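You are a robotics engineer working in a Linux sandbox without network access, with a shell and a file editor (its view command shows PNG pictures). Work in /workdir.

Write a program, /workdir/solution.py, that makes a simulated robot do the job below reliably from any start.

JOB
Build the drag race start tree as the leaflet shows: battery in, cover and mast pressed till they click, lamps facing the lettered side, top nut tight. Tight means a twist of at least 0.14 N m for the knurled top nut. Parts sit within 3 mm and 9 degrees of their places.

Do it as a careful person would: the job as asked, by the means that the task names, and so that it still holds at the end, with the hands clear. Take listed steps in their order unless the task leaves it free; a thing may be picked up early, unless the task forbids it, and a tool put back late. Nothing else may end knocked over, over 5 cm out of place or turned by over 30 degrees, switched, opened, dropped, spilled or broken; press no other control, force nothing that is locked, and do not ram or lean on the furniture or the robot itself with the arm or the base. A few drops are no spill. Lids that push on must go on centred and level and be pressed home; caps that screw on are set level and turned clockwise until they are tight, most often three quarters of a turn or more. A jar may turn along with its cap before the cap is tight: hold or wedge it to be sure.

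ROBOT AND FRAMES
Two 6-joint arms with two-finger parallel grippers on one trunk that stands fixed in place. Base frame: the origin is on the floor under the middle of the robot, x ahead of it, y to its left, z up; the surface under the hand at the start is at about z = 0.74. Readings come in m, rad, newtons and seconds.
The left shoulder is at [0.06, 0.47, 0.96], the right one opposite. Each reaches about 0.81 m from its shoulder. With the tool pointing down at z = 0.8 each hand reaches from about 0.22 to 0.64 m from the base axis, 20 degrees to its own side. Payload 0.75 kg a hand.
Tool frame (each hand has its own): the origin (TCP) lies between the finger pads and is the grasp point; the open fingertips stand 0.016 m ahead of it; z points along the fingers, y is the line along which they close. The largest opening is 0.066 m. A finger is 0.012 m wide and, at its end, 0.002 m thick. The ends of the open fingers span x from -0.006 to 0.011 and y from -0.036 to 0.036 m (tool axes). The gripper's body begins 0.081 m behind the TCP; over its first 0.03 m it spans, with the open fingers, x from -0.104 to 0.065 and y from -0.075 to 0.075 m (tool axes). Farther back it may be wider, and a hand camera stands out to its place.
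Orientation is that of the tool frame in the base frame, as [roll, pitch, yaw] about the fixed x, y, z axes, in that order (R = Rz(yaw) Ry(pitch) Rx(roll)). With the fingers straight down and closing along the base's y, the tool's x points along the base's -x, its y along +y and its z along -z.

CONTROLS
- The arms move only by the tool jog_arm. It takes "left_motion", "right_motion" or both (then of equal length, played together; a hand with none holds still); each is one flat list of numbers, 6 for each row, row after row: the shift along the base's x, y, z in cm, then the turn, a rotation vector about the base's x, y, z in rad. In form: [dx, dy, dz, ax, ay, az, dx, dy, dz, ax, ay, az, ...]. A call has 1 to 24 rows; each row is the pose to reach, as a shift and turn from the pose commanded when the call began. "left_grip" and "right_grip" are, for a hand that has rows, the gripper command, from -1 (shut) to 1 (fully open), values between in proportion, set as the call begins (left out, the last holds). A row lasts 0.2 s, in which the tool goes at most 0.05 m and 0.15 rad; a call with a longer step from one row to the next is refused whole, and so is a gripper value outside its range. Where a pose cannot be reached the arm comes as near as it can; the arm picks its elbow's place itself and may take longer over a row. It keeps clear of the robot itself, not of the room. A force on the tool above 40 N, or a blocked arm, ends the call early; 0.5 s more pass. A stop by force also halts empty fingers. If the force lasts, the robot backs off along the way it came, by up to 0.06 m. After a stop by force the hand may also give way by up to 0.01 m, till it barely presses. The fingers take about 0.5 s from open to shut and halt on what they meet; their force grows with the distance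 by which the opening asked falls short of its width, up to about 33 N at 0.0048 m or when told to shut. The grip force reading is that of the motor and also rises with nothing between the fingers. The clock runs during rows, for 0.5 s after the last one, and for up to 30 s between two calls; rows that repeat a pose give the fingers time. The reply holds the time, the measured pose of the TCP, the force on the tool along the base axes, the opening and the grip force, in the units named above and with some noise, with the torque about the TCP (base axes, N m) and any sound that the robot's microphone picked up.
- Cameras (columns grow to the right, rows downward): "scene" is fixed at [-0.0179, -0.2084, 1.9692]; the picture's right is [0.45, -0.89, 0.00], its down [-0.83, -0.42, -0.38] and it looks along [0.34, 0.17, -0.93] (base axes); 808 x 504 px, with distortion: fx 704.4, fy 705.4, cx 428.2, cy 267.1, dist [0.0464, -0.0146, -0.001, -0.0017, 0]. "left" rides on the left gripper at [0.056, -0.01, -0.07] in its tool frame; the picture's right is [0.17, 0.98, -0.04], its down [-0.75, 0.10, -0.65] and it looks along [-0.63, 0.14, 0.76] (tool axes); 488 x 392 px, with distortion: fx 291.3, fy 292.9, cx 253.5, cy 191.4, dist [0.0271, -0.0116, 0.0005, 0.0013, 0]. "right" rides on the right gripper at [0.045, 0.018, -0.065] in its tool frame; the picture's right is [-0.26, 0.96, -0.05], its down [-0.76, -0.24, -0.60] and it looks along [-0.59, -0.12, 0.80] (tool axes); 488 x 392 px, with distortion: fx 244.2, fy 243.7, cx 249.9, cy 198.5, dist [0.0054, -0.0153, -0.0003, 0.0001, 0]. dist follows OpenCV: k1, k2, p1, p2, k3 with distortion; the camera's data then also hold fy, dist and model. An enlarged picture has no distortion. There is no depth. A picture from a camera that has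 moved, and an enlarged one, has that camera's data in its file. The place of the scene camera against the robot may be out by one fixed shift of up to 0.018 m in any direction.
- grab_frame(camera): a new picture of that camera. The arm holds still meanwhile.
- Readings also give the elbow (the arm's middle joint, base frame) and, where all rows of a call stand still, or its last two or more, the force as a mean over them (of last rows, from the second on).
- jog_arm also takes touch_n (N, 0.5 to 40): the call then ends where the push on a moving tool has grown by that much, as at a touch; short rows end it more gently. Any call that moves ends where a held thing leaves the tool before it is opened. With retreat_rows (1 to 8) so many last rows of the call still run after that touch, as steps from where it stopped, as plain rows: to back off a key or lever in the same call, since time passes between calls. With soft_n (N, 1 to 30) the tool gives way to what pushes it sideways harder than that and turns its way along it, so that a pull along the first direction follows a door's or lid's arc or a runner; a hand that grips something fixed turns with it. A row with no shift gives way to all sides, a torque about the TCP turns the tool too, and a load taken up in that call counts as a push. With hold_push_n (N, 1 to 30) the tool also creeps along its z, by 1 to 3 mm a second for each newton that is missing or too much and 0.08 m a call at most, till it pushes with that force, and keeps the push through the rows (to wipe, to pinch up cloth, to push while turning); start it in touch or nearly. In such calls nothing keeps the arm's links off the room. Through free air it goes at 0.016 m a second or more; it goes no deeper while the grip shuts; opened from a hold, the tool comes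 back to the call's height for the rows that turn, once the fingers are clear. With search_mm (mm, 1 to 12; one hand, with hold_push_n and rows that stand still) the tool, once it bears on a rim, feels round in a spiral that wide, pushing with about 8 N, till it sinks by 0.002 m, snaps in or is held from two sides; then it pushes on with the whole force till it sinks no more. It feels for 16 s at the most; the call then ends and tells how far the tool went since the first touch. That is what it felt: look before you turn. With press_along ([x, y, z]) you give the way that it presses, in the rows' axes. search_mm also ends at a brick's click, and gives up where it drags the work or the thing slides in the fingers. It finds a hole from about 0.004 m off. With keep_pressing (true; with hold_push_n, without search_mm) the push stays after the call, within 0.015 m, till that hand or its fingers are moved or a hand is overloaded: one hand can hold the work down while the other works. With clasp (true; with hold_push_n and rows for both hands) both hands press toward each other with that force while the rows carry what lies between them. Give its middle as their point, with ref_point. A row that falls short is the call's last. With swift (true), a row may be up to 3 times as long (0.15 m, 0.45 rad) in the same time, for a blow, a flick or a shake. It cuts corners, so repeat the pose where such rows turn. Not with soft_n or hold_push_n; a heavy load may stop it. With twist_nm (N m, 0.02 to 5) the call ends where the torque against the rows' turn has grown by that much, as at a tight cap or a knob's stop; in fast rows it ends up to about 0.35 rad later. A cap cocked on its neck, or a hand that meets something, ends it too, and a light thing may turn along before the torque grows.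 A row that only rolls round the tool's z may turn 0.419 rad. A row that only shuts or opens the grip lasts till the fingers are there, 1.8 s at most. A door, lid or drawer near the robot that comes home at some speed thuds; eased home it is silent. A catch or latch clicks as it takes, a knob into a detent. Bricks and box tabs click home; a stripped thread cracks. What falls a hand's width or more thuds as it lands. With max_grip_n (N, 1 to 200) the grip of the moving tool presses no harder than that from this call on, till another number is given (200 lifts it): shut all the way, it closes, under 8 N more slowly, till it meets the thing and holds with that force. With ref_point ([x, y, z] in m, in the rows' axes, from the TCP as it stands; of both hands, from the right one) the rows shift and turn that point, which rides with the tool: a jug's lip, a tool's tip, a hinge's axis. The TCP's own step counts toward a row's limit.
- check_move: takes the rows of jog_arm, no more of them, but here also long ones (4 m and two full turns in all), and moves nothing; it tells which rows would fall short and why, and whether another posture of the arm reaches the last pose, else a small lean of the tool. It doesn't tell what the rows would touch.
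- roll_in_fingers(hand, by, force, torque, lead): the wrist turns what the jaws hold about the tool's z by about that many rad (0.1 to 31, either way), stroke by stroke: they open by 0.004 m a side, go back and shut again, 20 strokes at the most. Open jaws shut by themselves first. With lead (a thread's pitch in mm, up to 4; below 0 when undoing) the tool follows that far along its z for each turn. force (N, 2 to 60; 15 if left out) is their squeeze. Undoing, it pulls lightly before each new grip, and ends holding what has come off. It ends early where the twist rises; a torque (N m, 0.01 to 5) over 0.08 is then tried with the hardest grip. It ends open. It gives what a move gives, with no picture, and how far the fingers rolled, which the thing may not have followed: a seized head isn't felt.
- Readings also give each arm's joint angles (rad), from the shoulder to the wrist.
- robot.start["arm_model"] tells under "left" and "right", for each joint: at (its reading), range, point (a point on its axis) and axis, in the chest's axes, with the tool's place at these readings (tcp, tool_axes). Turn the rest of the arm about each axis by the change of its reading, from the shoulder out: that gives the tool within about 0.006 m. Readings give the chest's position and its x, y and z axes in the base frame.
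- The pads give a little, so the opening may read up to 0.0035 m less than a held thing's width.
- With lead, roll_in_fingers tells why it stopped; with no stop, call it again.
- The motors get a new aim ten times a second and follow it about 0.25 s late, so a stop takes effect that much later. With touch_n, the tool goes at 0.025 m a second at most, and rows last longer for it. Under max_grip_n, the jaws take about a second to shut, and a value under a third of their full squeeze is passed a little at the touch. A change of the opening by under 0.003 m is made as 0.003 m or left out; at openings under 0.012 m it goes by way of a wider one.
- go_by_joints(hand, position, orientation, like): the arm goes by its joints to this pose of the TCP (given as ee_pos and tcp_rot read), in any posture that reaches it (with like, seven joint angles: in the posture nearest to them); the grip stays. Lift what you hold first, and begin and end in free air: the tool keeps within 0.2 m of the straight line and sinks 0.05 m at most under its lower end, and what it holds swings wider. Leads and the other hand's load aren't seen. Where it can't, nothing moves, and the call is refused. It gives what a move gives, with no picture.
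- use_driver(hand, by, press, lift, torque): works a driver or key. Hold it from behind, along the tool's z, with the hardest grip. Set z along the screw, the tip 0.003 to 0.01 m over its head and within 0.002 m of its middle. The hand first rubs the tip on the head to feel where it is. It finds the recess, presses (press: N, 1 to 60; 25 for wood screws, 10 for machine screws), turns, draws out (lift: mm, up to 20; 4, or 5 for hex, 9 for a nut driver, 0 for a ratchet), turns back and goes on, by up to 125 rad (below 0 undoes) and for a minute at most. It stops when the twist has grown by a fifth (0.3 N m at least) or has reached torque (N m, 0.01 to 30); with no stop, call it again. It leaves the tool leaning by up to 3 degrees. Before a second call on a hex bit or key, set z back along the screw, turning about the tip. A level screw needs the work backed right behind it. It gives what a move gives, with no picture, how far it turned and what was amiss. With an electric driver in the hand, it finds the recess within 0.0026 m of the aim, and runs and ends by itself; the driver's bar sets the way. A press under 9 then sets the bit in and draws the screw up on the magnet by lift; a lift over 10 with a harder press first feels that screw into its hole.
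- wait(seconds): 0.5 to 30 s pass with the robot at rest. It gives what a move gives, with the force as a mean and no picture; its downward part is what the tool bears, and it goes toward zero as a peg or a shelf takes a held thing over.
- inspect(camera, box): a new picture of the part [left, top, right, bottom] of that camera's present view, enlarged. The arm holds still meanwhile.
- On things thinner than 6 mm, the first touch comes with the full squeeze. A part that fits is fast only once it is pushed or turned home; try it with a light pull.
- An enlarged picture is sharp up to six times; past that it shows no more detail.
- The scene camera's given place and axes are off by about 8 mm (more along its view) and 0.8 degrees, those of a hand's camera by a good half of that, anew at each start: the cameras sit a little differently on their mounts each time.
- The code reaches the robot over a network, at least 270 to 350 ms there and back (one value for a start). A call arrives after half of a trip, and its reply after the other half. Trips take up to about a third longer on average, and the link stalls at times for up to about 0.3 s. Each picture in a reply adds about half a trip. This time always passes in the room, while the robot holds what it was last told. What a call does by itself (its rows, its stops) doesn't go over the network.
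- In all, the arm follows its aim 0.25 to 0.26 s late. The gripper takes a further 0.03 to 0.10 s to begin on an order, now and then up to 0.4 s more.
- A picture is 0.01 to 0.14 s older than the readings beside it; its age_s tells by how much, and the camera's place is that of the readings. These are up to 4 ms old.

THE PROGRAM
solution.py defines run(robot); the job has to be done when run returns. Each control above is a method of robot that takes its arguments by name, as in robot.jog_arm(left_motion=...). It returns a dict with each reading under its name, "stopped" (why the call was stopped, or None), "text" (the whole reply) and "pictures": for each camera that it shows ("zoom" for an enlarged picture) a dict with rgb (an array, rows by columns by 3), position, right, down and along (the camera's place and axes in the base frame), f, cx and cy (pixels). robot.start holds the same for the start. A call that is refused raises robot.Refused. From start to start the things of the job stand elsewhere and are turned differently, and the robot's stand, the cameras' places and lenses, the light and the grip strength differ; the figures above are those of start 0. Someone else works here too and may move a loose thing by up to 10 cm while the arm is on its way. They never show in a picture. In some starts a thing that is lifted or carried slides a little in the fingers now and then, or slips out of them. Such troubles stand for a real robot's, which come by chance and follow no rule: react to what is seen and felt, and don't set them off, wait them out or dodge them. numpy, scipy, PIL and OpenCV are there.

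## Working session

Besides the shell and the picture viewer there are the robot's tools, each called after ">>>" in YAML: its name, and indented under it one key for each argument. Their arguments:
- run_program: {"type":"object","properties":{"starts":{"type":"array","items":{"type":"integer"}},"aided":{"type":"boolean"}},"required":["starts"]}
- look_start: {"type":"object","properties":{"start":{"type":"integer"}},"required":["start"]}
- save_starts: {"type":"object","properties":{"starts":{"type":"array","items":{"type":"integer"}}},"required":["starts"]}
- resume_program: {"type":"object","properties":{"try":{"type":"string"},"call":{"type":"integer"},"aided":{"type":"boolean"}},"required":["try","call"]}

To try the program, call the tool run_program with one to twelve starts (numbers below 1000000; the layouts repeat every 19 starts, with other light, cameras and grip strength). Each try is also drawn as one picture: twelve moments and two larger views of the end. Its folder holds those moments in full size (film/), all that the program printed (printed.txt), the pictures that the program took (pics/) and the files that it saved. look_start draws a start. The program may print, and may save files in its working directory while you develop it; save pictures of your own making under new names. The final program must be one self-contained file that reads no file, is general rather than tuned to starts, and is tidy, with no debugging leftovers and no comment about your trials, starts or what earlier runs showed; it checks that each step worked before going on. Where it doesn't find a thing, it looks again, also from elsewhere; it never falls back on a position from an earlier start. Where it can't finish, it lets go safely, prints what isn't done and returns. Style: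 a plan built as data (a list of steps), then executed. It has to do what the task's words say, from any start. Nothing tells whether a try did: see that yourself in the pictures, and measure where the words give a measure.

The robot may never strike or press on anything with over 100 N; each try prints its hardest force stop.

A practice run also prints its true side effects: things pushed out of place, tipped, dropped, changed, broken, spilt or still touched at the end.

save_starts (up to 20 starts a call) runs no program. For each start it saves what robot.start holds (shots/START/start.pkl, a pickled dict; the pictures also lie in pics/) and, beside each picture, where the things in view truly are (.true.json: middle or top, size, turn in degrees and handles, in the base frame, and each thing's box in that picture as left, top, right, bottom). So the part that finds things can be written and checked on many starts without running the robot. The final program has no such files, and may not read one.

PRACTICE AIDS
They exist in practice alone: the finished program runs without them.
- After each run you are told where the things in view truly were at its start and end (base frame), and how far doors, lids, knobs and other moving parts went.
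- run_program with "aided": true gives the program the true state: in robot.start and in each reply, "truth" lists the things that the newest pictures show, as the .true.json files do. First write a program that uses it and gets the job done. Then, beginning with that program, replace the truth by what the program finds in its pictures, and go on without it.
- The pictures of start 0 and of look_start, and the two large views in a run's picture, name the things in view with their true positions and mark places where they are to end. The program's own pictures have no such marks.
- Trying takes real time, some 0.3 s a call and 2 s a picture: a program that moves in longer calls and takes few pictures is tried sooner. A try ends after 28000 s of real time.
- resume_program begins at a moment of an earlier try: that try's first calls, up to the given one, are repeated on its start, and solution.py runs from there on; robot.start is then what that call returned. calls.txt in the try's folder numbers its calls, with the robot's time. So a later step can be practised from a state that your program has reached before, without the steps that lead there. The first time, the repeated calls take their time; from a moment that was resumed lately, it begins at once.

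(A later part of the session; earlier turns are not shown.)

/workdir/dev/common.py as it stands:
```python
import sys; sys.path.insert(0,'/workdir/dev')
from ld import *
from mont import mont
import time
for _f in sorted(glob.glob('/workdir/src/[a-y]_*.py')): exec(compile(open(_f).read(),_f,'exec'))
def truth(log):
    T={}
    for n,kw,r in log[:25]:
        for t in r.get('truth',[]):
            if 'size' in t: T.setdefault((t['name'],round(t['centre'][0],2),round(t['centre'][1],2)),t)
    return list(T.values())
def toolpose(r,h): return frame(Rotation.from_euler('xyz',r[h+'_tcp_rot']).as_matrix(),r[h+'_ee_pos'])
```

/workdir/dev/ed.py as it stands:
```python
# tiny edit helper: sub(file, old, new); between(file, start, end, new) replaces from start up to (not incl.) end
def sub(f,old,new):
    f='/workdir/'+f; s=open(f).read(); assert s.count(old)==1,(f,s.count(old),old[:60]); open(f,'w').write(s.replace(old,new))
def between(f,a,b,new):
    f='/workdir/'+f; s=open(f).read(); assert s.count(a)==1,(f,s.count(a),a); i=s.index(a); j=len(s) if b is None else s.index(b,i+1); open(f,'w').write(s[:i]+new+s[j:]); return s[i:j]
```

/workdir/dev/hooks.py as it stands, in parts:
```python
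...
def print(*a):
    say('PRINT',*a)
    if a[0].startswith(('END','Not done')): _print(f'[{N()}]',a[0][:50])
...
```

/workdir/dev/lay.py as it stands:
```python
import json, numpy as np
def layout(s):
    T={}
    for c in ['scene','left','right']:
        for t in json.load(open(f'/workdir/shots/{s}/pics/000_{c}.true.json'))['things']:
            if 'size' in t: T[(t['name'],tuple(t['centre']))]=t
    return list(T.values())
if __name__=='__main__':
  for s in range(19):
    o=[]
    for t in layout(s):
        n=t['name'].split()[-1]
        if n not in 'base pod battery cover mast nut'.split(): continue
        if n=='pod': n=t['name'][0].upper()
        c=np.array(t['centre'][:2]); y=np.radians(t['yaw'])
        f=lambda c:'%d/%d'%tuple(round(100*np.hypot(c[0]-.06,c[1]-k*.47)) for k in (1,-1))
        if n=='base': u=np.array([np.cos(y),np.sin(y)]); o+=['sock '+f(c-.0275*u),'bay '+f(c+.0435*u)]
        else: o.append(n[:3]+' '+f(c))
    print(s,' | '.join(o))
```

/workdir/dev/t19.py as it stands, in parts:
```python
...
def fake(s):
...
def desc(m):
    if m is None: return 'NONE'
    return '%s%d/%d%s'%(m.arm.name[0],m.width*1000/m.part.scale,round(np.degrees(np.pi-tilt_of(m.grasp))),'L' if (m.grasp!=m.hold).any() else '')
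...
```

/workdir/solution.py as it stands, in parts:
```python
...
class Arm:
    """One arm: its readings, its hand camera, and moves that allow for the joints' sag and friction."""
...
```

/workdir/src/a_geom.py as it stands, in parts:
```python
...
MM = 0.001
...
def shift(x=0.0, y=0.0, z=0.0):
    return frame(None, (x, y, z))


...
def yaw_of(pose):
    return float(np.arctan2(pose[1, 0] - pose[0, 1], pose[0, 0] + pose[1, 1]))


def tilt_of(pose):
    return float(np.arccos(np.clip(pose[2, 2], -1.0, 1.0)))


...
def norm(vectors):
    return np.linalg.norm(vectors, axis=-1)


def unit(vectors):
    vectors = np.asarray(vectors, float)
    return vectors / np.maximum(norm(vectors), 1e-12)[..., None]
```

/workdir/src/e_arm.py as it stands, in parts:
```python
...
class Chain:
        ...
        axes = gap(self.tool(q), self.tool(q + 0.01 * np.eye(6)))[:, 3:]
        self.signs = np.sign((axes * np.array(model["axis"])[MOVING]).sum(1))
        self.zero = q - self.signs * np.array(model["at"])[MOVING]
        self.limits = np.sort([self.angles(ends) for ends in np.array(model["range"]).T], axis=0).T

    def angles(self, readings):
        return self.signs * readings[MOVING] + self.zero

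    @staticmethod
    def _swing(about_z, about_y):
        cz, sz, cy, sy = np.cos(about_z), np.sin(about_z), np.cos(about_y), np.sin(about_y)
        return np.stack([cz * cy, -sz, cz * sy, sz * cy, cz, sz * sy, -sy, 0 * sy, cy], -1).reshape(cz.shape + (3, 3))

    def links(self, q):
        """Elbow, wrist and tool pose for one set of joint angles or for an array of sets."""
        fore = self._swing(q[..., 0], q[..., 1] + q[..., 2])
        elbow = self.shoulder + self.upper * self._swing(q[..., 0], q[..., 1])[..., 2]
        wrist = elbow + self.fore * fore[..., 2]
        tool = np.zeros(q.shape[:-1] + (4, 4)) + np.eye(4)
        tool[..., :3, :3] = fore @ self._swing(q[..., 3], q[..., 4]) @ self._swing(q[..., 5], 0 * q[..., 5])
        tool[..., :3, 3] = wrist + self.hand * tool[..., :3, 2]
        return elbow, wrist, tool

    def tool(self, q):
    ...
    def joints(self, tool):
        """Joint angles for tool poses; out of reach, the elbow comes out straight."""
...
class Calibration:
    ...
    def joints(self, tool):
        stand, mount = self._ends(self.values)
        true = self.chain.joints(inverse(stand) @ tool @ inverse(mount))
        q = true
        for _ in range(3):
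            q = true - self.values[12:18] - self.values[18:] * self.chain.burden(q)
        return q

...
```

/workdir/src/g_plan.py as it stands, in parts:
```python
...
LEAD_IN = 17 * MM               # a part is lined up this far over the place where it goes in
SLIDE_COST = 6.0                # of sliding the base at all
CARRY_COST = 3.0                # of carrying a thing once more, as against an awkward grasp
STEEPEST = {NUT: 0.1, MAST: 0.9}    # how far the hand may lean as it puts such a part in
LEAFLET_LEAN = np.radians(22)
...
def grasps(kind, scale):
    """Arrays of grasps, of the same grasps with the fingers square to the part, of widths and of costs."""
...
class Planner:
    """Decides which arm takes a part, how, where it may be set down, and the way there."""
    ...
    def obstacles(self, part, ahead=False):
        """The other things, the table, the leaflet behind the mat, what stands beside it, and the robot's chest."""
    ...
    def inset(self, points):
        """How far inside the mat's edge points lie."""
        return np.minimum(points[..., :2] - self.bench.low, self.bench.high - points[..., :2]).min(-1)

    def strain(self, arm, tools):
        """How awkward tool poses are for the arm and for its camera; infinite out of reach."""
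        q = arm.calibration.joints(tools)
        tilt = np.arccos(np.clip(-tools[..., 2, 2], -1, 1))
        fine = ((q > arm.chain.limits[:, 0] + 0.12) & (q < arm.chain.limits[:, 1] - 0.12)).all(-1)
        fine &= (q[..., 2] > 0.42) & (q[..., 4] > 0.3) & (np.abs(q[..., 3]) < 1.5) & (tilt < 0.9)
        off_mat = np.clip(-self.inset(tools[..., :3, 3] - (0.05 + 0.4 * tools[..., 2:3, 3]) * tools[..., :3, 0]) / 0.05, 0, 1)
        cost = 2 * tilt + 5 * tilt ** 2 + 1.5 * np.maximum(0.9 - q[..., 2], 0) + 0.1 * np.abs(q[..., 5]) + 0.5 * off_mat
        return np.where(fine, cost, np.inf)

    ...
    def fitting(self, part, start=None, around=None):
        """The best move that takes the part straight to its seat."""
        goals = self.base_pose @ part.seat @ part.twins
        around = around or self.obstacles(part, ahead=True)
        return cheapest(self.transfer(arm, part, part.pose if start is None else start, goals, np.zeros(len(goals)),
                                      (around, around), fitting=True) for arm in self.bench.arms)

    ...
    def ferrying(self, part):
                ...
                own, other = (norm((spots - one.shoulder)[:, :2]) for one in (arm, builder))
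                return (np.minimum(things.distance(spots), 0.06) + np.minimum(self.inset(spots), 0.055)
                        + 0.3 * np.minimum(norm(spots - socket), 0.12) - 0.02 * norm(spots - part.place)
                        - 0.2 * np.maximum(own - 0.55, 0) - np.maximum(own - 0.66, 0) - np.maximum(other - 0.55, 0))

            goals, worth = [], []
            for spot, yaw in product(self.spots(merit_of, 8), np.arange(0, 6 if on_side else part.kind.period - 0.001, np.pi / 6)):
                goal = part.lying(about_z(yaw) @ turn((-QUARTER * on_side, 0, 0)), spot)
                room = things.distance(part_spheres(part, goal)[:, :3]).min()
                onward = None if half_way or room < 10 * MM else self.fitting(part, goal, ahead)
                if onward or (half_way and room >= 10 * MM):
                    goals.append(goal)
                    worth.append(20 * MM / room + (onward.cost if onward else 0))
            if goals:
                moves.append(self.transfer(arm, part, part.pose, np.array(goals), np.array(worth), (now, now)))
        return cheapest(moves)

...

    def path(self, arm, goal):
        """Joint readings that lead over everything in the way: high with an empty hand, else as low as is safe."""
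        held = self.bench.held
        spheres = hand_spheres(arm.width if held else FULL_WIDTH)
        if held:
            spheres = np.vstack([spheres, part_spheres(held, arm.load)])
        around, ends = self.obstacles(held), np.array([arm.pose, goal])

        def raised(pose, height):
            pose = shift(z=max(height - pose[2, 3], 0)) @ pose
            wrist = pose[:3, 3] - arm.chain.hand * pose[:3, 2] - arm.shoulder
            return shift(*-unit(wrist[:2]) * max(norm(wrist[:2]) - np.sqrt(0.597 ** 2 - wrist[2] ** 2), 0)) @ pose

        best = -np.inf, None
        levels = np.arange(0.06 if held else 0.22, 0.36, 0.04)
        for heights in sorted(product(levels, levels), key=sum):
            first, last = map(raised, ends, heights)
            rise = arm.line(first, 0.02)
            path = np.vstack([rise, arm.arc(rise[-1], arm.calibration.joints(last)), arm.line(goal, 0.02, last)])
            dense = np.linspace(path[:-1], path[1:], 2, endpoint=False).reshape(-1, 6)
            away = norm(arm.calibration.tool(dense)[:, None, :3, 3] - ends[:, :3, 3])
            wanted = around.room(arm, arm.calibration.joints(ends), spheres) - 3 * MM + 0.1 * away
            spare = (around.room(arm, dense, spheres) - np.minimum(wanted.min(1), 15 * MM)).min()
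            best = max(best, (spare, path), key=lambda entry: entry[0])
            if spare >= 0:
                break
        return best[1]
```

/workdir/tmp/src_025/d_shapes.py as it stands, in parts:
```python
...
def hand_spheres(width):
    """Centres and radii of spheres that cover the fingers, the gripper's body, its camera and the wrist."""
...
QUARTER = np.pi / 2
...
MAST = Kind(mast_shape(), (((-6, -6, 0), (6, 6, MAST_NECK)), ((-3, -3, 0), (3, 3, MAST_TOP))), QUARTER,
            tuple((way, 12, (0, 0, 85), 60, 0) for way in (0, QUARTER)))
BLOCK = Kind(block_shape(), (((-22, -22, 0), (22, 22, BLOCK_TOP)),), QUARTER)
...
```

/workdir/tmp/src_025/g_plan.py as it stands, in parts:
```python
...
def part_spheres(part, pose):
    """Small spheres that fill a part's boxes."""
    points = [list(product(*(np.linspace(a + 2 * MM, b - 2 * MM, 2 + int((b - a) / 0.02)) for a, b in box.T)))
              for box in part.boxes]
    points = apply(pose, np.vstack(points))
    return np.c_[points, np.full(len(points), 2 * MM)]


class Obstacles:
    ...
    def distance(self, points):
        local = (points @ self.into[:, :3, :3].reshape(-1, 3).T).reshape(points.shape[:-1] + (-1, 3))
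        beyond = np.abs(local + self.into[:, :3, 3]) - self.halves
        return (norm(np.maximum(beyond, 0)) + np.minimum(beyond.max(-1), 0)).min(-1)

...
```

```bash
        tool = goal @ inverse(arm.load)
        if self.planner.strain(arm, tool) == np.inf:
            tool = goal @ self.move.hold
        rim = BLOCK_TOP * MM if part.kind is MAST else 0.0
        arm.glide(shift(z=rim + 14 * MM) @ tool)
        arm.home_in(shift(z=rim + 8 * MM) @ tool, arm.load[:3, 3], 0.5 * MM if rim else 2 * MM)
        lowest = [apply(pose, part.corners)[:, 2].min() for pose in (arm.pose @ arm.load, goal)]
        arm.lower(lowest[0] - lowest[1] + 2 * MM)
        self.let_go(goal)
        self.bench.refit(arm, part, [self.bench.look(arm)])

    def ferry(self, part):
        move = self.planner.ferrying(part)
        if move is None:
            raise Trouble(f"no way was found to bring the {part.name} within reach")
        self.pick(move)
        self.set_down(move.goal)
        self.search(part)

    def fetch(self, part):
        """Take the part in a grasp with which it can be fitted."""
        for _ in range(4):
            move = self.planner.fitting(part)
            if move is not None:
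                self.twin = inverse(self.bench.base.pose) @ move.goal
                return self.pick(move)
            self.ferry(part)
        raise Trouble(f"the {part.name} cannot be grasped")

    # ---- putting parts in

    def over_seat(self, height):
        return shift(*self.touch_up + height * UP) @ self.bench.base.pose @ self.twin

    @property
    def height(self):
        """Of the held part over its seat."""
        return (self.arm.pose @ self.arm.load)[2, 3] - self.over_seat(0)[2, 3]

    def sits(self, part, rise):
        """Whether a part was last seen square over its seat, and no higher than this."""
        if part.pose is None:
            return False
        seat = self.bench.base.pose @ part.seat
        off = part.place - apply(seat, part.middle)
        swing = wrap(yaw_of(part.pose) - yaw_of(seat), part.kind.period)
        return norm(off[:2]) < 2.5 * MM and off[2] < rise and np.hypot(tilt_of(part.pose), swing) < 0.09

    def measure(self, part):
        """Find the held part and the place where it goes in from the same pictures."""
        arm, bench = self.arm, self.bench
        self.travel(self.planner.viewpoint(arm, self.over_seat(part.entry + LEAD_IN) @ inverse(arm.load)))
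        views = self.close_look(apply(arm.pose @ arm.load, np.minimum(part.corners, 0.04)),
                                apply(bench.base.pose, bench.mouth(part).rows[:, :3]))
        self.check_grip()
        bench.refit_held(arm, views)
        self.locate(bench.base, views)
        self.touch_up = bench.mouth_error(arm, part, views)
        if not self.planner.workable(arm, self.over_seat(0)):
            raise Trouble(f"the {part.name} has slid in the fingers")

    def line_up(self, pose):
        arm = self.arm
        arm.glide(shift(z=6 * MM) @ pose @ inverse(arm.load), 5 * MM)
        arm.home_in(pose @ inverse(arm.load), arm.load[:3, 3])

    def work_down(self, height):
        """Lower the held part to this height, rocking it where it catches; False if it stays caught."""
        arm = self.arm
        arm.lower(self.height - height + 1.5 * MM)
        for sideways in (1.0, 1.8):
            if self.height > height + 1.5 * MM:
                arm.press(*circle(sideways, -4, 8), -3 * UP, point=arm.load[:3, 3])
        return self.height < height + 1.5 * MM

    def straight_in(self, part):
        depth = min(part.entry - (3 * MM if part.kind is MAST else MM), 5.5 * MM if part.kind is NUT else 21 * MM)
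        self.line_up(self.over_seat(part.entry + 3 * MM))
        return all(map(self.work_down, np.linspace(part.entry, part.entry - depth, 2 + int(depth / (8 * MM)))[1:]))

    def corner_first(self, part):
        """Hook one corner of the cover over the rim, draw it against the rim's corner, and lay the cover down."""
        arm = self.arm
        out = about_z(self.misses * QUARTER) @ (1, 1, 0)
        corner = out * (part.corners.max(0) - 3 * MM)
        lean = shift(*corner) @ frame(turn((-0.06 * out[1], 0.1 * out[0], 0))) @ shift(*-corner)
        self.line_up(self.over_seat(20 * MM) @ shift(*1.6 * MM * out) @ lean)
        arm.sink_to((self.over_seat(2.6 * MM) @ lean @ inverse(arm.load))[2, 3])
        arm.glide(arm.pose @ arm.load @ inverse(lean) @ shift(*-4.5 * MM * out) @ lean @ inverse(arm.load), MM, touching=True)
        arm.lower(3 * MM, MM)
        arm.glide(self.over_seat(-MM) @ shift(*-MM * out) @ inverse(arm.load), MM, touching=True)
        return self.height < 2.8 * MM

    def insert(self, part):
        """Take the part and lower it into its place, aiming a little wider after each miss."""
        self.fetch(part)
        way_in = self.corner_first if part.kind is COVER else self.straight_in
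        for _ in range(4):
            self.measure(part)
            self.touch_up += about_z(2.4 * self.misses) @ (0.4 * MM * np.sqrt(self.misses % 12), 0, 0)
            if way_in(part) or self.link.clicks:
                return self.check_grip()
            self.misses += 1
            self.arm.press(0 * UP)
            self.arm.glide(shift(z=part.entry + LEAD_IN - self.height) @ self.arm.pose, 3 * MM)
        raise Trouble(f"the {part.name} did not go in")

    def check_seat(self, part, rise):
        """See that a part that was let go sits in its place, no higher than this."""
        arm, bench = self.move.arm, self.bench
        self.use(arm)
        lookout = self.over_seat(max(part.release + hover_height(part), part.entry)) @ self.move.hold
        way = gap(arm.pose, lookout)
        if norm(way[:2]) > 20 * MM:
            self.travel(lookout, self.move.opening)
        elif way[2] > 10 * MM:
            arm.glide(self.planner.raised(arm, arm.pose, lookout[2, 3]), 6 * MM)
        views = self.close_look(apply(bench.base.pose @ part.seat, part.corners))
        self.locate(bench.base, views)
        part.pose = bench.find_in_seat(arm, part, views)
        if not self.sits(part, rise):
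            raise Trouble(f"the {part.name} does not sit in its place")

    def put_in(self, part, rise):
        """Bring a part into its place, unless it is there already, and let go of it."""
        if not self.sits(part, rise):
            self.insert(part)
            self.arm.lower(self.height - part.release + 2 * MM, 5 * MM)
            if not part.release:
                self.arm.press(-6 * UP)
            self.let_go(self.bench.base.pose @ part.seat)
        self.check_seat(part, rise)

    def press_home(self, part):
        """Press on top of the cover with shut fingers, or on the mast's shoulder with the fingers round its stud."""
        arm, bench = self.arm, self.bench
        axes = arm.pose[:3, :3]
        top = part.corners[:, 2].max()
        if part.kind is MAST:
            axes, top = about_z(np.arctan2(-axes[0, 1], axes[1, 1])) @ DOWN, MAST_NECK * MM * part.scale
            self.travel(frame(axes, apply(self.over_seat(HOVER), top * UP)) @ shift(*-TIP))
            self.locate(bench.base, [bench.look(arm)])
        tool = frame(axes, apply(bench.base.pose @ part.seat, top * UP)) @ shift(*-TIP)
        arm.glide(shift(z=16 * MM) @ tool)
        arm.home_in(shift(z=(3 if part.kind is MAST else 8) * MM) @ tool, within=0.8 * MM)
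        arm.grip(0, rows=3)
        arm.lower(arm.pose[2, 3] - tool[2, 3] + 2 * MM)
        for force in (10, 16, 22, 28, 33):
            if not self.link.clicks and arm.pose[2, 3] > tool[2, 3] - 8 * MM:
                arm.press(-force * UP)
        self.let_go(bench.base.pose @ part.seat)

    def mark_done(self, part):
        part.seated = True
        self.bench.put(self.bench.base, self.bench.base.pose)
        self.misses = self.link.clicks = 0

    # ---- the nut

    def wind_back(self, part):
        """Let go of the nut, turn the wrist back, and take hold again with the wrist's axis on the stud."""
        arm, bench = self.arm, self.bench
        arm.press(0 * UP)
        arm.grip(self.move.width + 20 * MM, rows=2)
        arm.follow(arm.arc(arm.q, np.r_[arm.q[:5], arm.chain.limits[5, 0] + 0.2]))
        views = self.close_look(apply(bench.base.pose, bench.mouth(part).rows[:, :3]))
        self.locate(bench.base, views)
        self.touch_up = bench.mouth_error(arm, part, views)
        part.pose = shift(z=3 * MM) @ bench.base.pose @ part.seat
        tool = frame(about_z(yaw_of(arm.pose @ frame(DOWN))) @ DOWN, self.over_seat(TIP[2] + 7 * MM)[:3, 3])
        if norm(gap(arm.pose, tool)[:3]) > 10 * MM:
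            arm.glide(shift(z=4 * MM) @ tool, 5 * MM)
        arm.home_in(tool, np.zeros(3))
        arm.grip(0, rows=3)
        self.check_grip()

    def turn_nut(self, bearing):
        """One stroke of the wrist, bearing down so that the base stays put; gives the greatest twist that it felt."""
        arm, twists, greatest = self.arm, [0.0], 0.0
        arm.press(-bearing * UP)
        while arm.q[5] < arm.chain.limits[5, 1] - 0.4 and greatest < FIRM_TWIST and min(twists[-20:]) < 0.08:
            arm.roll(0.3 if twists[-1] < 0.08 else 0.06)
            self.moments.append(arm.reading("moment")[2])
            twists.append(self.moments[-1] - np.median(self.moments[:60]))
            greatest = max(greatest, min(twists[-2:]))
        return greatest

    # ---- after a mishap

    def recover(self):
        """Empty the hand: put back what it still holds, and note where a lost part may have gone."""
        arm, part = self.arm, self.bench.held
        if part is not None:
            arm.grip(0, rows=2)
            if abs(arm.width - self.move.width + 0.5 * MM) < 3.5 * MM:
                arm.press(0 * UP)
                return self.set_down(part.pose)
            seat = None if self.bench.base.pose is None else self.bench.base.pose @ part.seat
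            self.let_go(seat if seat is not None and norm(gap(seat, arm.pose @ arm.load)[:2]) < 8 * MM else None)
        elif self.move is not None and arm is self.move.arm and arm.pose[2, 3] < 0.22:
            self.let_go(self.move.part.pose)

    def finish(self):
        """Take the hands clear, empty."""
        if self.bench.held is not None:
            self.recover()
        self.use(None)

    # ---- the steps

    def survey(self, _):
        bench = self.bench
        if not len(bench.bare):
            for arm in self.arms:
                arm.follow(arm.arc(arm.q, self.parked(arm)))
            bench.find(bench.find_mat())
        for arm in self.arms:
            self.look_round(arm, set(bench.parts), 0)
        self.search(*set(bench.parts) - {bench.block})

    def make_room(self, _):
        """Slide the base within easy reach, and take aside what the tree would shut in."""
        planner, base = self.planner, self.bench.base
        self.search(*set(self.bench.parts) - {self.bench.block})
        planner.choose_site()
        if planner.site is not None:
            for part in planner.in_the_way():
                self.ferry(part)
            move, planner.site = planner.sliding(), None
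            self.take_hold(move)
            self.arm.drag((move.goal - base.pose)[:3, 3])
            self.let_go(move.goal)
            self.locate(base, [self.bench.look(self.arm)])
            if planner.work_left() == np.inf:
                raise Trouble("the base is still out of reach")
        for part in self.bench.standing(base, self.bench.block, self.bench.mast):
            if planner.shut_in(part):
                self.ferry(part)

    def lay_in(self, part):
        self.search(self.bench.base, part)
        self.put_in(part, 2.2 * MM)
        self.mark_done(part)

    def click_in(self, part):
        self.search(self.bench.base, *[part] * (not self.link.clicks))
        if not self.link.clicks:
            self.put_in(part, 0.75 * part.entry)
        if not self.link.clicks:
            self.press_home(part)
        if not self.link.clicks:
            raise Trouble(f"the {part.name} did not click")
        self.mark_done(part)

    def screw_on(self, part):
        bench, bearing = self.bench, 5.0
        self.search(bench.base, part)
        if self.sits(part, 0.7 * part.entry):
            self.check_seat(part, 0.7 * part.entry)
        else:
            self.insert(part)
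            bench.held, part.pose = None, shift(z=5 * MM) @ bench.base.pose @ part.seat
            self.turn_nut(bearing)
        twist = 0.0
        for _ in range(12):
            before = bench.base.pose
            self.wind_back(part)
            if twist > 0.08:
                bearing = np.clip(bearing + (3 if abs(gap(before, bench.base.pose)[5]) > 0.1 else -2), 1, 12)
            twist = self.turn_nut(bearing)
            if twist > TIGHT_TWIST:
                self.let_go(bench.base.pose @ part.seat)
                self.check_seat(part, 2.5 * MM)
                return self.mark_done(part)
        raise Trouble("the nut does not get tight")
EOF
python3 - <<'EOF'
exec(open('/workdir/dev/ed.py').read())
s=open('/workdir/src/g_plan.py').read().replace('_work_left','work_left'); open('/workdir/src/g_plan.py','w').write(s)
between('src/i_run.py','def carry_out',None,'''def carry_out(builder, step):
    for attempt in range(TRIES):
        try:
            if attempt:
                builder.recover()
            step.action(builder, step.part)
            return True
        except Trouble as trouble:
            print(f"{step.task}: {trouble}")
    return False


def run(robot):
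    plan = make_plan()
    builder = Builder(robot, [step.part for step in plan if step.part])
    for index, step in enumerate(plan):
        if not carry_out(builder, step):
            print("Not done: " + "; ".join(step.task for step in plan[index:]))
            carry_out(builder, Step("let go", lambda *_: builder.recover()))
            break
    carry_out(builder, Step("take the hands clear", lambda *_: builder.use(None)))
''')
sub('src/i_run.py','TRIES = 6','TRIES = 8')
between('src/h_build.py','    def finish(self)','    # ---- the steps','')
H='dev/hooks.py'
between(H,"_wrap(Bench,'seat_error'","_wrap(Bench,'calibrate_camera'","""_wrap(Bench,'find_in_seat',lambda s,r,c,arm,p,*a:(say('  SEAT',p.name,_fs(),None if r is None else mmr(gap(s.base.pose@p.seat,r))),_dr('seat')),lambda s,*a:_pre(0))
""")
sub(H,'''def fit(*a,**k):
    r=_fit(*a,**k); _F.append((r,a[0],a[1])); del _F[:-12]; return r
''','''_bf=best_fit; _INB=[0]
def fit(*a,**k):
    r=_fit(*a,**k)
    if not _INB[0]: _F.append((r,a[0],a[1])); del _F[:-12]
    return r
def best_fit(*a,**k):
    _INB[0]=1; r=_bf(*a,**k); _INB[0]=0; _F.append((r,a[0],a[1])); del _F[:-12]; return r
''')
between(H,"_wrap(Builder,'pick'","_wrap(Builder,'turn_nut'","""_wrap(Builder,'take_hold',lambda s,r,c,m:say('gripped w %.1f'%(m.arm.width*1000),m.arm.reading('grip_force')),lambda s,m:say('PICK',_desc(m)))
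_wrap(Builder,'set_down',before=lambda s,g:say('SETDOWN',s.bench.held.name,mmr(gap(s.bench.held.pose,g))))
_wrap(Builder,'press_home',before=lambda s,p:say('PRESSHOME'))
_wrap(Arm,'drag',lambda s,r,c,w:say('  dragged',mmr(gap(c,s.pose)),s.reading('ft_force')),lambda s,w:(say('DRAG',w*1000),s.pose)[1])
""")
sub(H,"lambda s,r,c:say('  TWIST %.2f'%r,","lambda s,r,c,be:say('  TWIST %.2f'%r,be,")
sub(H,"lambda s:len(s.moments))","lambda s,be:len(s.moments))")
sub(H,'''        if norm(g[:2])<0.02: say(''','''        if norm(g[:2])<0.02 and c!='press 0': say(''')
sub(H,'''_wrap(Arm,'glide',''','''    elif c.startswith('press') and int(c[6:])>9: say('    ',c,np.round((apply(s.pose,TIP)-b.over_seat(0)[:3,3])*1000,1),'F',s.reading('ft_force'),'w %.1f'%(s.width*1000))
_wrap(Arm,'glide',''')
T='dev/t19.py'
between(T,"    if pl.site is not None:","    o.append('||')","""    if pl.site is not None:
        for p in pl.in_the_way(): ferry(p)
        m=pl.sliding(); g=gap(bench.base.pose,pl.site); o.append('BASE %s '%np.round(g[:2]*1000)+desc(m)); bench.put(bench.base,pl.site); pl.site=None
    for p in bench.parts[2:]:
        if p.kind is not MAST and pl.shut_in(p): ferry(p)
""")
sub(T,"        o.append(desc(pl.fitting(p))); p.seated=True; bench.put_base(bench.base.pose)","        if pl.fitting(p) is None: ferry(p)\n        o.append(desc(pl.fitting(p))); p.seated=True; bench.put(bench.base,bench.base.pose)")
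EOF
export OMP_NUM_THREADS=1; (timeout 560 python3 dev/t19.py 0 2 4 6 8 10 12 14 16 18 > tmp/a.txt 2>&1 & timeout 560 python3 dev/t19.py 1 3 5 7 9 11 13 15 17 > tmp/b.txt 2>&1; wait); cat tmp/a.txt tmp/b.txt | sort -n
```

```text
0 2+15s r=0.49 F:battery r48/11L || r26/0 F:cover l39/0 r39/15 r12/15 F:red l22/0 r22/15 F:green l22/15 r22/0 F:amber l22/0 r22/15 r22/0 F:amber l22/15 r22/0 F:white l22/0 r22/0 F:nut l27/45 r27/0
1 15+1s r=0.46 || r26/0 r39/0 r12/0 r22/15 r22/0 r22/15 r22/0 r22/0 r22/0 r27/0
2 1+15s r=0.52 F:cover l39/0 F:amber r22/0 BASE [-120.  -90.] l28/30 || F:battery l26/0 r26/0 r39/0 r12/0 F:red l22/0 r22/0 F:green l22/0 r22/0 r58/15 r22/0 r22/0 F:white l22/0 r22/0 F:nut l26/0 r26/0
3 2+6s r=0.53 F:cover r39/0 F:red r22/0 F:nut r27/15 BASE [-105.  -30.] r28/15 || F:battery l26/0 r26/15 r39/0 r12/0 r22/0 r22/15 l22/15 l22/15 l22/15 r22/0 r27/0
4 3+9s r=0.81 || l26/0 F:cover r39/0 l39/0 l12/45 l22/15 l22/0 l22/0 l22/0 l22/0 F:white l22/15 l22/0 F:nut r27/15 l27/0
5 14+10s r=0.46 || F:battery l26/0 r26/0 r39/0 r12/0 r22/0 F:green l22/19L r22/0 r22/0 r22/15 r22/0 F:white l58/15 r22/0 F:nut r27/15 r27/0
6 12+3s r=0.39 || r26/15 r39/0 r12/0 r22/0 r22/15 r22/0 F:amber l58/30 r22/0 r22/0 r22/15 r27/0
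7 13+4s r=0.43 || F:battery l26/30 r26/0 r39/15 r12/0 r22/0 r22/0 r22/15 r22/15 r22/0 r22/0 F:nut r27/30 r27/0
8 1+15s r=0.51 F:battery r26/0 F:amber r22/0 BASE [ -75. -120.] l28/30 || r26/0 F:cover l61/15 r39/0 r12/0 r22/15 F:green l22/0 r22/0 r22/0 F:amber l22/0 r22/0 r22/0 F:white l22/0 r22/0 F:nut l27/0 r27/0
9 0+5s r=0.53 F:battery l26/0 F:cover l39/32L F:amber l58/30 F:amber r22/15 F:nut NONE BASE [-120. -330.] l28/0 || r26/15 r39/15 r12/15 r22/0 l22/15 r22/0 r22/0 l22/15 l22/15 F:nut NONE NONE
10 1+9s r=0.52 F:cover r39/0 F:white r22/0 BASE [-75. -75.] r28/15 || F:battery l26/0 r26/0 r39/0 r12/0 F:red l22/0 r22/0 r58/15 F:amber l22/0 r22/0 r22/0 F:amber l22/0 r22/0 r22/0 r27/0
11 2+12s r=0.52 F:cover r39/15 F:amber r22/0 BASE [-135.  -60.] r28/32L || F:battery l26/15 r26/0 r39/0 r12/0 F:red l22/15 r22/0 r22/0 F:amber l22/15 r22/0 r22/0 F:amber l22/0 r22/0 F:white l22/0 r22/0 r27/0
12 11+7s r=0.26 || r26/0 r39/0 r12/0 r22/0 r22/0 r22/0 r22/0 r22/0 F:white l22/0 r22/0 F:nut l27/0 r27/0
13 2+6s r=0.52 BASE [-45. -45.] r28/0 || r26/0 F:cover r61/15 r39/0 r12/0 r22/0 F:green l22/0 r22/0 r22/0 r22/0 r22/0 r22/0 F:nut l27/0 r27/0
14 1+19s r=0.53 F:cover r39/0 BASE [-45.   0.] r28/0 || r26/0 r39/0 r12/0 F:red l22/0 r22/0 F:green l22/0 r22/0 F:amber l22/0 r22/0 F:amber l58/15 r22/0 F:amber l22/15 r22/0 r22/0 r27/0
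15 1+13s r=0.53 F:battery r26/0 F:amber r22/0 BASE [-150.  -45.] l28/45 || r26/0 r39/0 r12/15 r22/0 F:green l22/0 r22/0 F:amber l22/0 r22/0 F:amber l22/0 r22/0 r22/0 F:white l22/0 r22/0 r27/0
16 14+5s r=0.43 || r26/0 r39/15 r12/0 r22/0 F:green l22/0 r22/0 r22/0 r22/0 r22/0 r22/0 F:nut r27/15 r27/0
17 1+13s r=0.53 F:amber r22/0 F:white r22/0 F:nut r27/0 BASE [ -60. -120.] l28/15 || F:battery l26/0 r26/0 r39/0 r12/0 F:red l22/0 r22/0 r22/0 r58/0 r22/0 F:amber l22/0 r22/0 r22/0 r27/0
18 1+5s r=0.52 F:red r22/0 BASE [-75. -45.] r28/15 || l26/15 l39/15 r12/0 r22/0 l58/15 l58/15 r58/15 l58/15 l58/15 F:nut l27/0 r27/0
```

```bash
cd /workdir && python3 - <<'EOF'
exec(open('/workdir/dev/ed.py').read())
G='src/g_plan.py'
between(G,'        def raised(pose, height):','        best = -np.inf, None','')
sub(G,'first, last = map(raised, ends, heights)','first, last = (self.raised(arm, *end) for end in zip(ends, heights))')
sub(G,'''    def path(self, arm, goal):''','''    @staticmethod
    def raised(arm, pose, height):
        """A tool pose lifted to a height, and drawn in if that takes it out of reach."""
        pose = shift(z=max(height - pose[2, 3], 0)) @ pose
        wrist = pose[:3, 3] - arm.chain.hand * pose[:3, 2] - arm.shoulder
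        return shift(*-unit(wrist[:2]) * max(norm(wrist[:2]) - np.sqrt(0.597 ** 2 - wrist[2] ** 2), 0)) @ pose

    def path(self, arm, goal):''')
sub(G,'''np.array([arm.pose, goal])

''','''np.array([arm.pose, goal])
''')
EOF
cat > dev/t31.py <<'EOF'
exec(open('dev/t19.py').read().split("if __name__")[0])
for s in (9,4):
    b=fake(s); pl=Planner(b); arm=b.arms[0]; m=b.mast
    print(m.place-arm.shoulder, np.degrees(yaw_of(m.pose)))
    picks,holds,w,c=grasps(MAST,m.scale)
    for k in range(len(picks)):
        q=arm.calibration.joints(np.array([m.pose@picks[k],shift(z=0.09)@m.pose@picks[k]]))
        if q[0,2]>0.2 and abs(q[0,5])<1.6: print(k,round(np.degrees(np.pi-tilt_of(picks[k]))),c[k],q[0],q[1,2])
EOF
python3 dev/t31.py
```

```text
[ 0.51 -0.48 -0.13] -90.0
1 60 0.0 [-1.11  1.3   0.57  1.14  0.91 -1.57] 0.5100779750003074
7 45 0.0 [-1.07  1.41  0.22  0.69  1.09 -1.12] 0.0
11 46 4.0 [-1.02  1.18  0.69  0.69  0.69 -1.21] 0.5626515406428884
17 32 4.0 [-0.96  1.36  0.22  0.26  1.06 -0.84] 0.0
48 60 0.0 [-1.12  1.31  0.6   1.16  0.9   1.55] 0.5437089667878595
50 61 4.0 [-1.07  1.16  0.89  1.36  0.61  1.33] 0.8590469376896009
54 60 0.0 [-0.66  1.37  0.45 -1.1   1.    1.53] 0.367404182734913
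62 46 4.0 [-0.76  1.21  0.63 -0.71  0.76  1.26] 0.49505984083853244
103 60 0.0 [-0.66  1.36  0.47 -1.12  0.99 -1.58] 0.4091305971037721
107 61 4.0 [-0.7   1.19  0.83 -1.3   0.69 -1.35] 0.7959690532092493
[ 0.41 -0.56 -0.13] -89.99999999999999
1 60 0.0 [-1.18  1.47  0.23  1.06  1.17 -1.49] 0.0
11 46 4.0 [-1.09  1.22  0.59  0.76  0.87 -1.37] 0.4283542750771626
50 61 4.0 [-1.15  1.22  0.76  1.24  0.83  1.35] 0.7150051024964378
58 61 4.0 [-0.69  1.36  0.45 -1.11  1.06  1.45] 0.35793122700005486
60 45 0.0 [-0.78  1.22  0.57 -0.72  0.87  1.13] 0.40359503115433804
62 46 4.0 [-0.84  1.09  0.84 -0.65  0.55  1.09] 0.7278209745716554
68 32 4.0 [-0.89  1.23  0.46 -0.2   0.92  0.71] 0.0
103 60 0.0 [-0.73  1.18  0.84 -1.27  0.74 -1.46] 0.7922613655411797
107 61 4.0 [-0.79  1.08  1.04 -1.52  0.48 -1.22] 1.0085627793971916
```

```bash
cd /workdir && python3 - <<'EOF'
exec(open('/workdir/dev/ed.py').read())
G='src/g_plan.py'
between(G,'        fine &= (q[..., 2] > 0.42)','        return np.where(fine','''        cameras = tools @ arm.mount
        sight = unit(cameras[..., :3, 2] - 0.25 * cameras[..., :3, 1])      # over the fingers
        fine &= (q[..., 2] > 0.42) & (q[..., 4] > 0.3) & (np.abs(q[..., 3]) < 1.5) & (tilt < 1.07) & (sight[..., 2] < -0.35)
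        spot = cameras[..., :3, 3] - sight * cameras[..., 2:3, 3] / np.minimum(sight[..., 2:], -0.1)
        cost = (2 * tilt + 5 * tilt ** 2 + 1.5 * np.maximum(0.9 - q[..., 2], 0) + 0.1 * np.abs(q[..., 5])
                + 0.5 * np.clip(-self.inset(spot) / 0.05, 0, 1) + 8 * np.maximum(sight[..., 2] + 0.85, 0))
''')
sub(G,'MAST: 0.9}  ','MAST: 1.1}  ')
sub(G,'''                if onward or (half_way and room >= 10 * MM):
                    goals.append(goal)
                    worth.append(20 * MM / room + (onward.cost if onward else 0))''','''                if onward or ((half_way or self.site is not None) and room >= 10 * MM):
                    goals.append(goal)
                    worth.append(20 * MM / room + (onward.cost if onward else 2 * CARRY_COST))''')
sub(G,'''                room = things.distance(part_spheres(part, goal)[:, :3]).min()
''','''                points = part_spheres(part, goal)[:, :3]
                room = min(things.distance(points).min(), self.inset(points).min() + 5 * MM)
''')
sub(G,'SLIDE_COST = 6.0 ','SLIDE_COST = 4.0 ')
EOF
export OMP_NUM_THREADS=1; (timeout 560 python3 dev/t19.py 0 2 4 6 8 10 12 14 16 18 > tmp/a.txt 2>&1 & timeout 560 python3 dev/t19.py 1 3 5 7 9 11 13 15 17 > tmp/b.txt 2>&1; wait); cat tmp/a.txt tmp/b.txt | sort -n | grep -E '^(4|9|0) |NONE|Error'
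```

```text
0 2+12s r=0.49 F:battery r48/11L || r26/0 F:cover l39/0 r39/15 r12/15 F:red l22/0 r22/0 F:green l22/15 r22/0 F:amber l22/0 r22/15 r22/0 F:amber l22/15 r22/0 F:white l22/0 r22/0 F:nut l27/45 r27/0
4 3+8s r=0.81 || l26/0 F:cover r39/0 l39/0 l12/45 l22/15 l22/0 l22/0 l22/0 l22/0 F:white l22/15 l22/0 F:nut r27/15 l27/0
9 0+3s r=0.53 F:battery l26/30 F:cover NONE F:amber NONE F:amber r22/30 F:nut NONE BASE [-120. -330.] l28/0 F:cover l39/32L || r26/15 r39/15 r12/15 r22/0 l22/15 l58/15 r22/0 l22/15 l22/15 F:nut NONE NONE
```

```bash
cd /workdir && cat > dev/t31.py <<'EOF'
exec(open('dev/t19.py').read().split("if __name")[0])
b=fake(9); pl=Planner(b); arm=b.arms[0]; m=b.mast
for p in b.parts[2:]:
    around=pl.obstacles(p,ahead=True)
    print(p.name,desc(pl.fitting(p)),desc(pl.fitting(p, shift(z=p.release) @ pl.base_pose @ p.seat, around)))
picks,holds,w,c=grasps(MAST,m.scale); around=pl.obstacles(m,ahead=True)
for k in (1,48,54,103):
    T=np.array([m.pose@picks[k],shift(z=0.09)@m.pose@picks[k]]); q=arm.calibration.joints(T)
    print(k,pl.strain(arm,T),around.room(arm,q,hand_spheres(0.026)),q[:,1],(T[0]@arm.mount)[2,2])
EOF
python3 dev/t31.py
```

```text
battery l26/0 l26/0
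cover NONE l39/0
mast NONE l12/0
red NONE l22/0
green l22/0 l22/0
amber l22/0 l22/0
amber l22/0 l22/0
amber l22/0 l22/0
white l22/0 l22/0
nut NONE l27/0
1 [inf inf] [0.06 0.14] [1.3  1.18] 0.11523524666766796
48 [inf 9.3] [0.05 0.14] [1.31 1.18] -0.9008530267131821
54 [inf inf] [0.05 0.09] [1.37 1.26] 0.11523524666766796
103 [inf inf] [0.03 0.09] [1.36 1.24] -0.9008530267131821
```

```bash
cd /workdir && python3 - <<'EOF'
exec(open('/workdir/dev/ed.py').read())
sub('src/d_shapes.py','tuple((way, 12, (0, 0, 85), 60, 0) for way in (0, QUARTER)))','tuple((way, 12, (0, 0, height), 60, cost) for way in (0, QUARTER) for height, cost in ((85, 0), (120, 1))))')
EOF
OMP_NUM_THREADS=1 python3 dev/t19.py 9 4; dev/build.sh; python3 -m pyflakes solution.py 2>&1 | head
```

```text
9 1+6s r=0.88 F:cover l39/32L || l26/0 l39/0 l12/60 F:red r22/0 l22/0 l22/0 l22/0 l22/0 l22/0 l22/0 F:nut l27/15 l27/0
4 3+8s r=0.81 || l26/0 F:cover r39/0 l39/0 l12/45 l22/15 l22/0 l22/0 l22/0 l22/0 F:white l22/15 l22/0 F:nut r27/15 l27/0
python3.13: No module named pyflakes
```

```bash
cd /workdir && ls && wc -l src/*.py solution.py
```

```text
dev
pics
runs
shots
solution.py
src
start0
tmp
    86 src/a_geom.py
   187 src/b_view.py
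   286 src/c_edges.py
   153 src/d_shapes.py
   333 src/e_arm.py
   386 src/f_bench.py
   286 src/g_plan.py
   385 src/h_build.py
    51 src/i_run.py
  2278 solution.py
  4431 total
```

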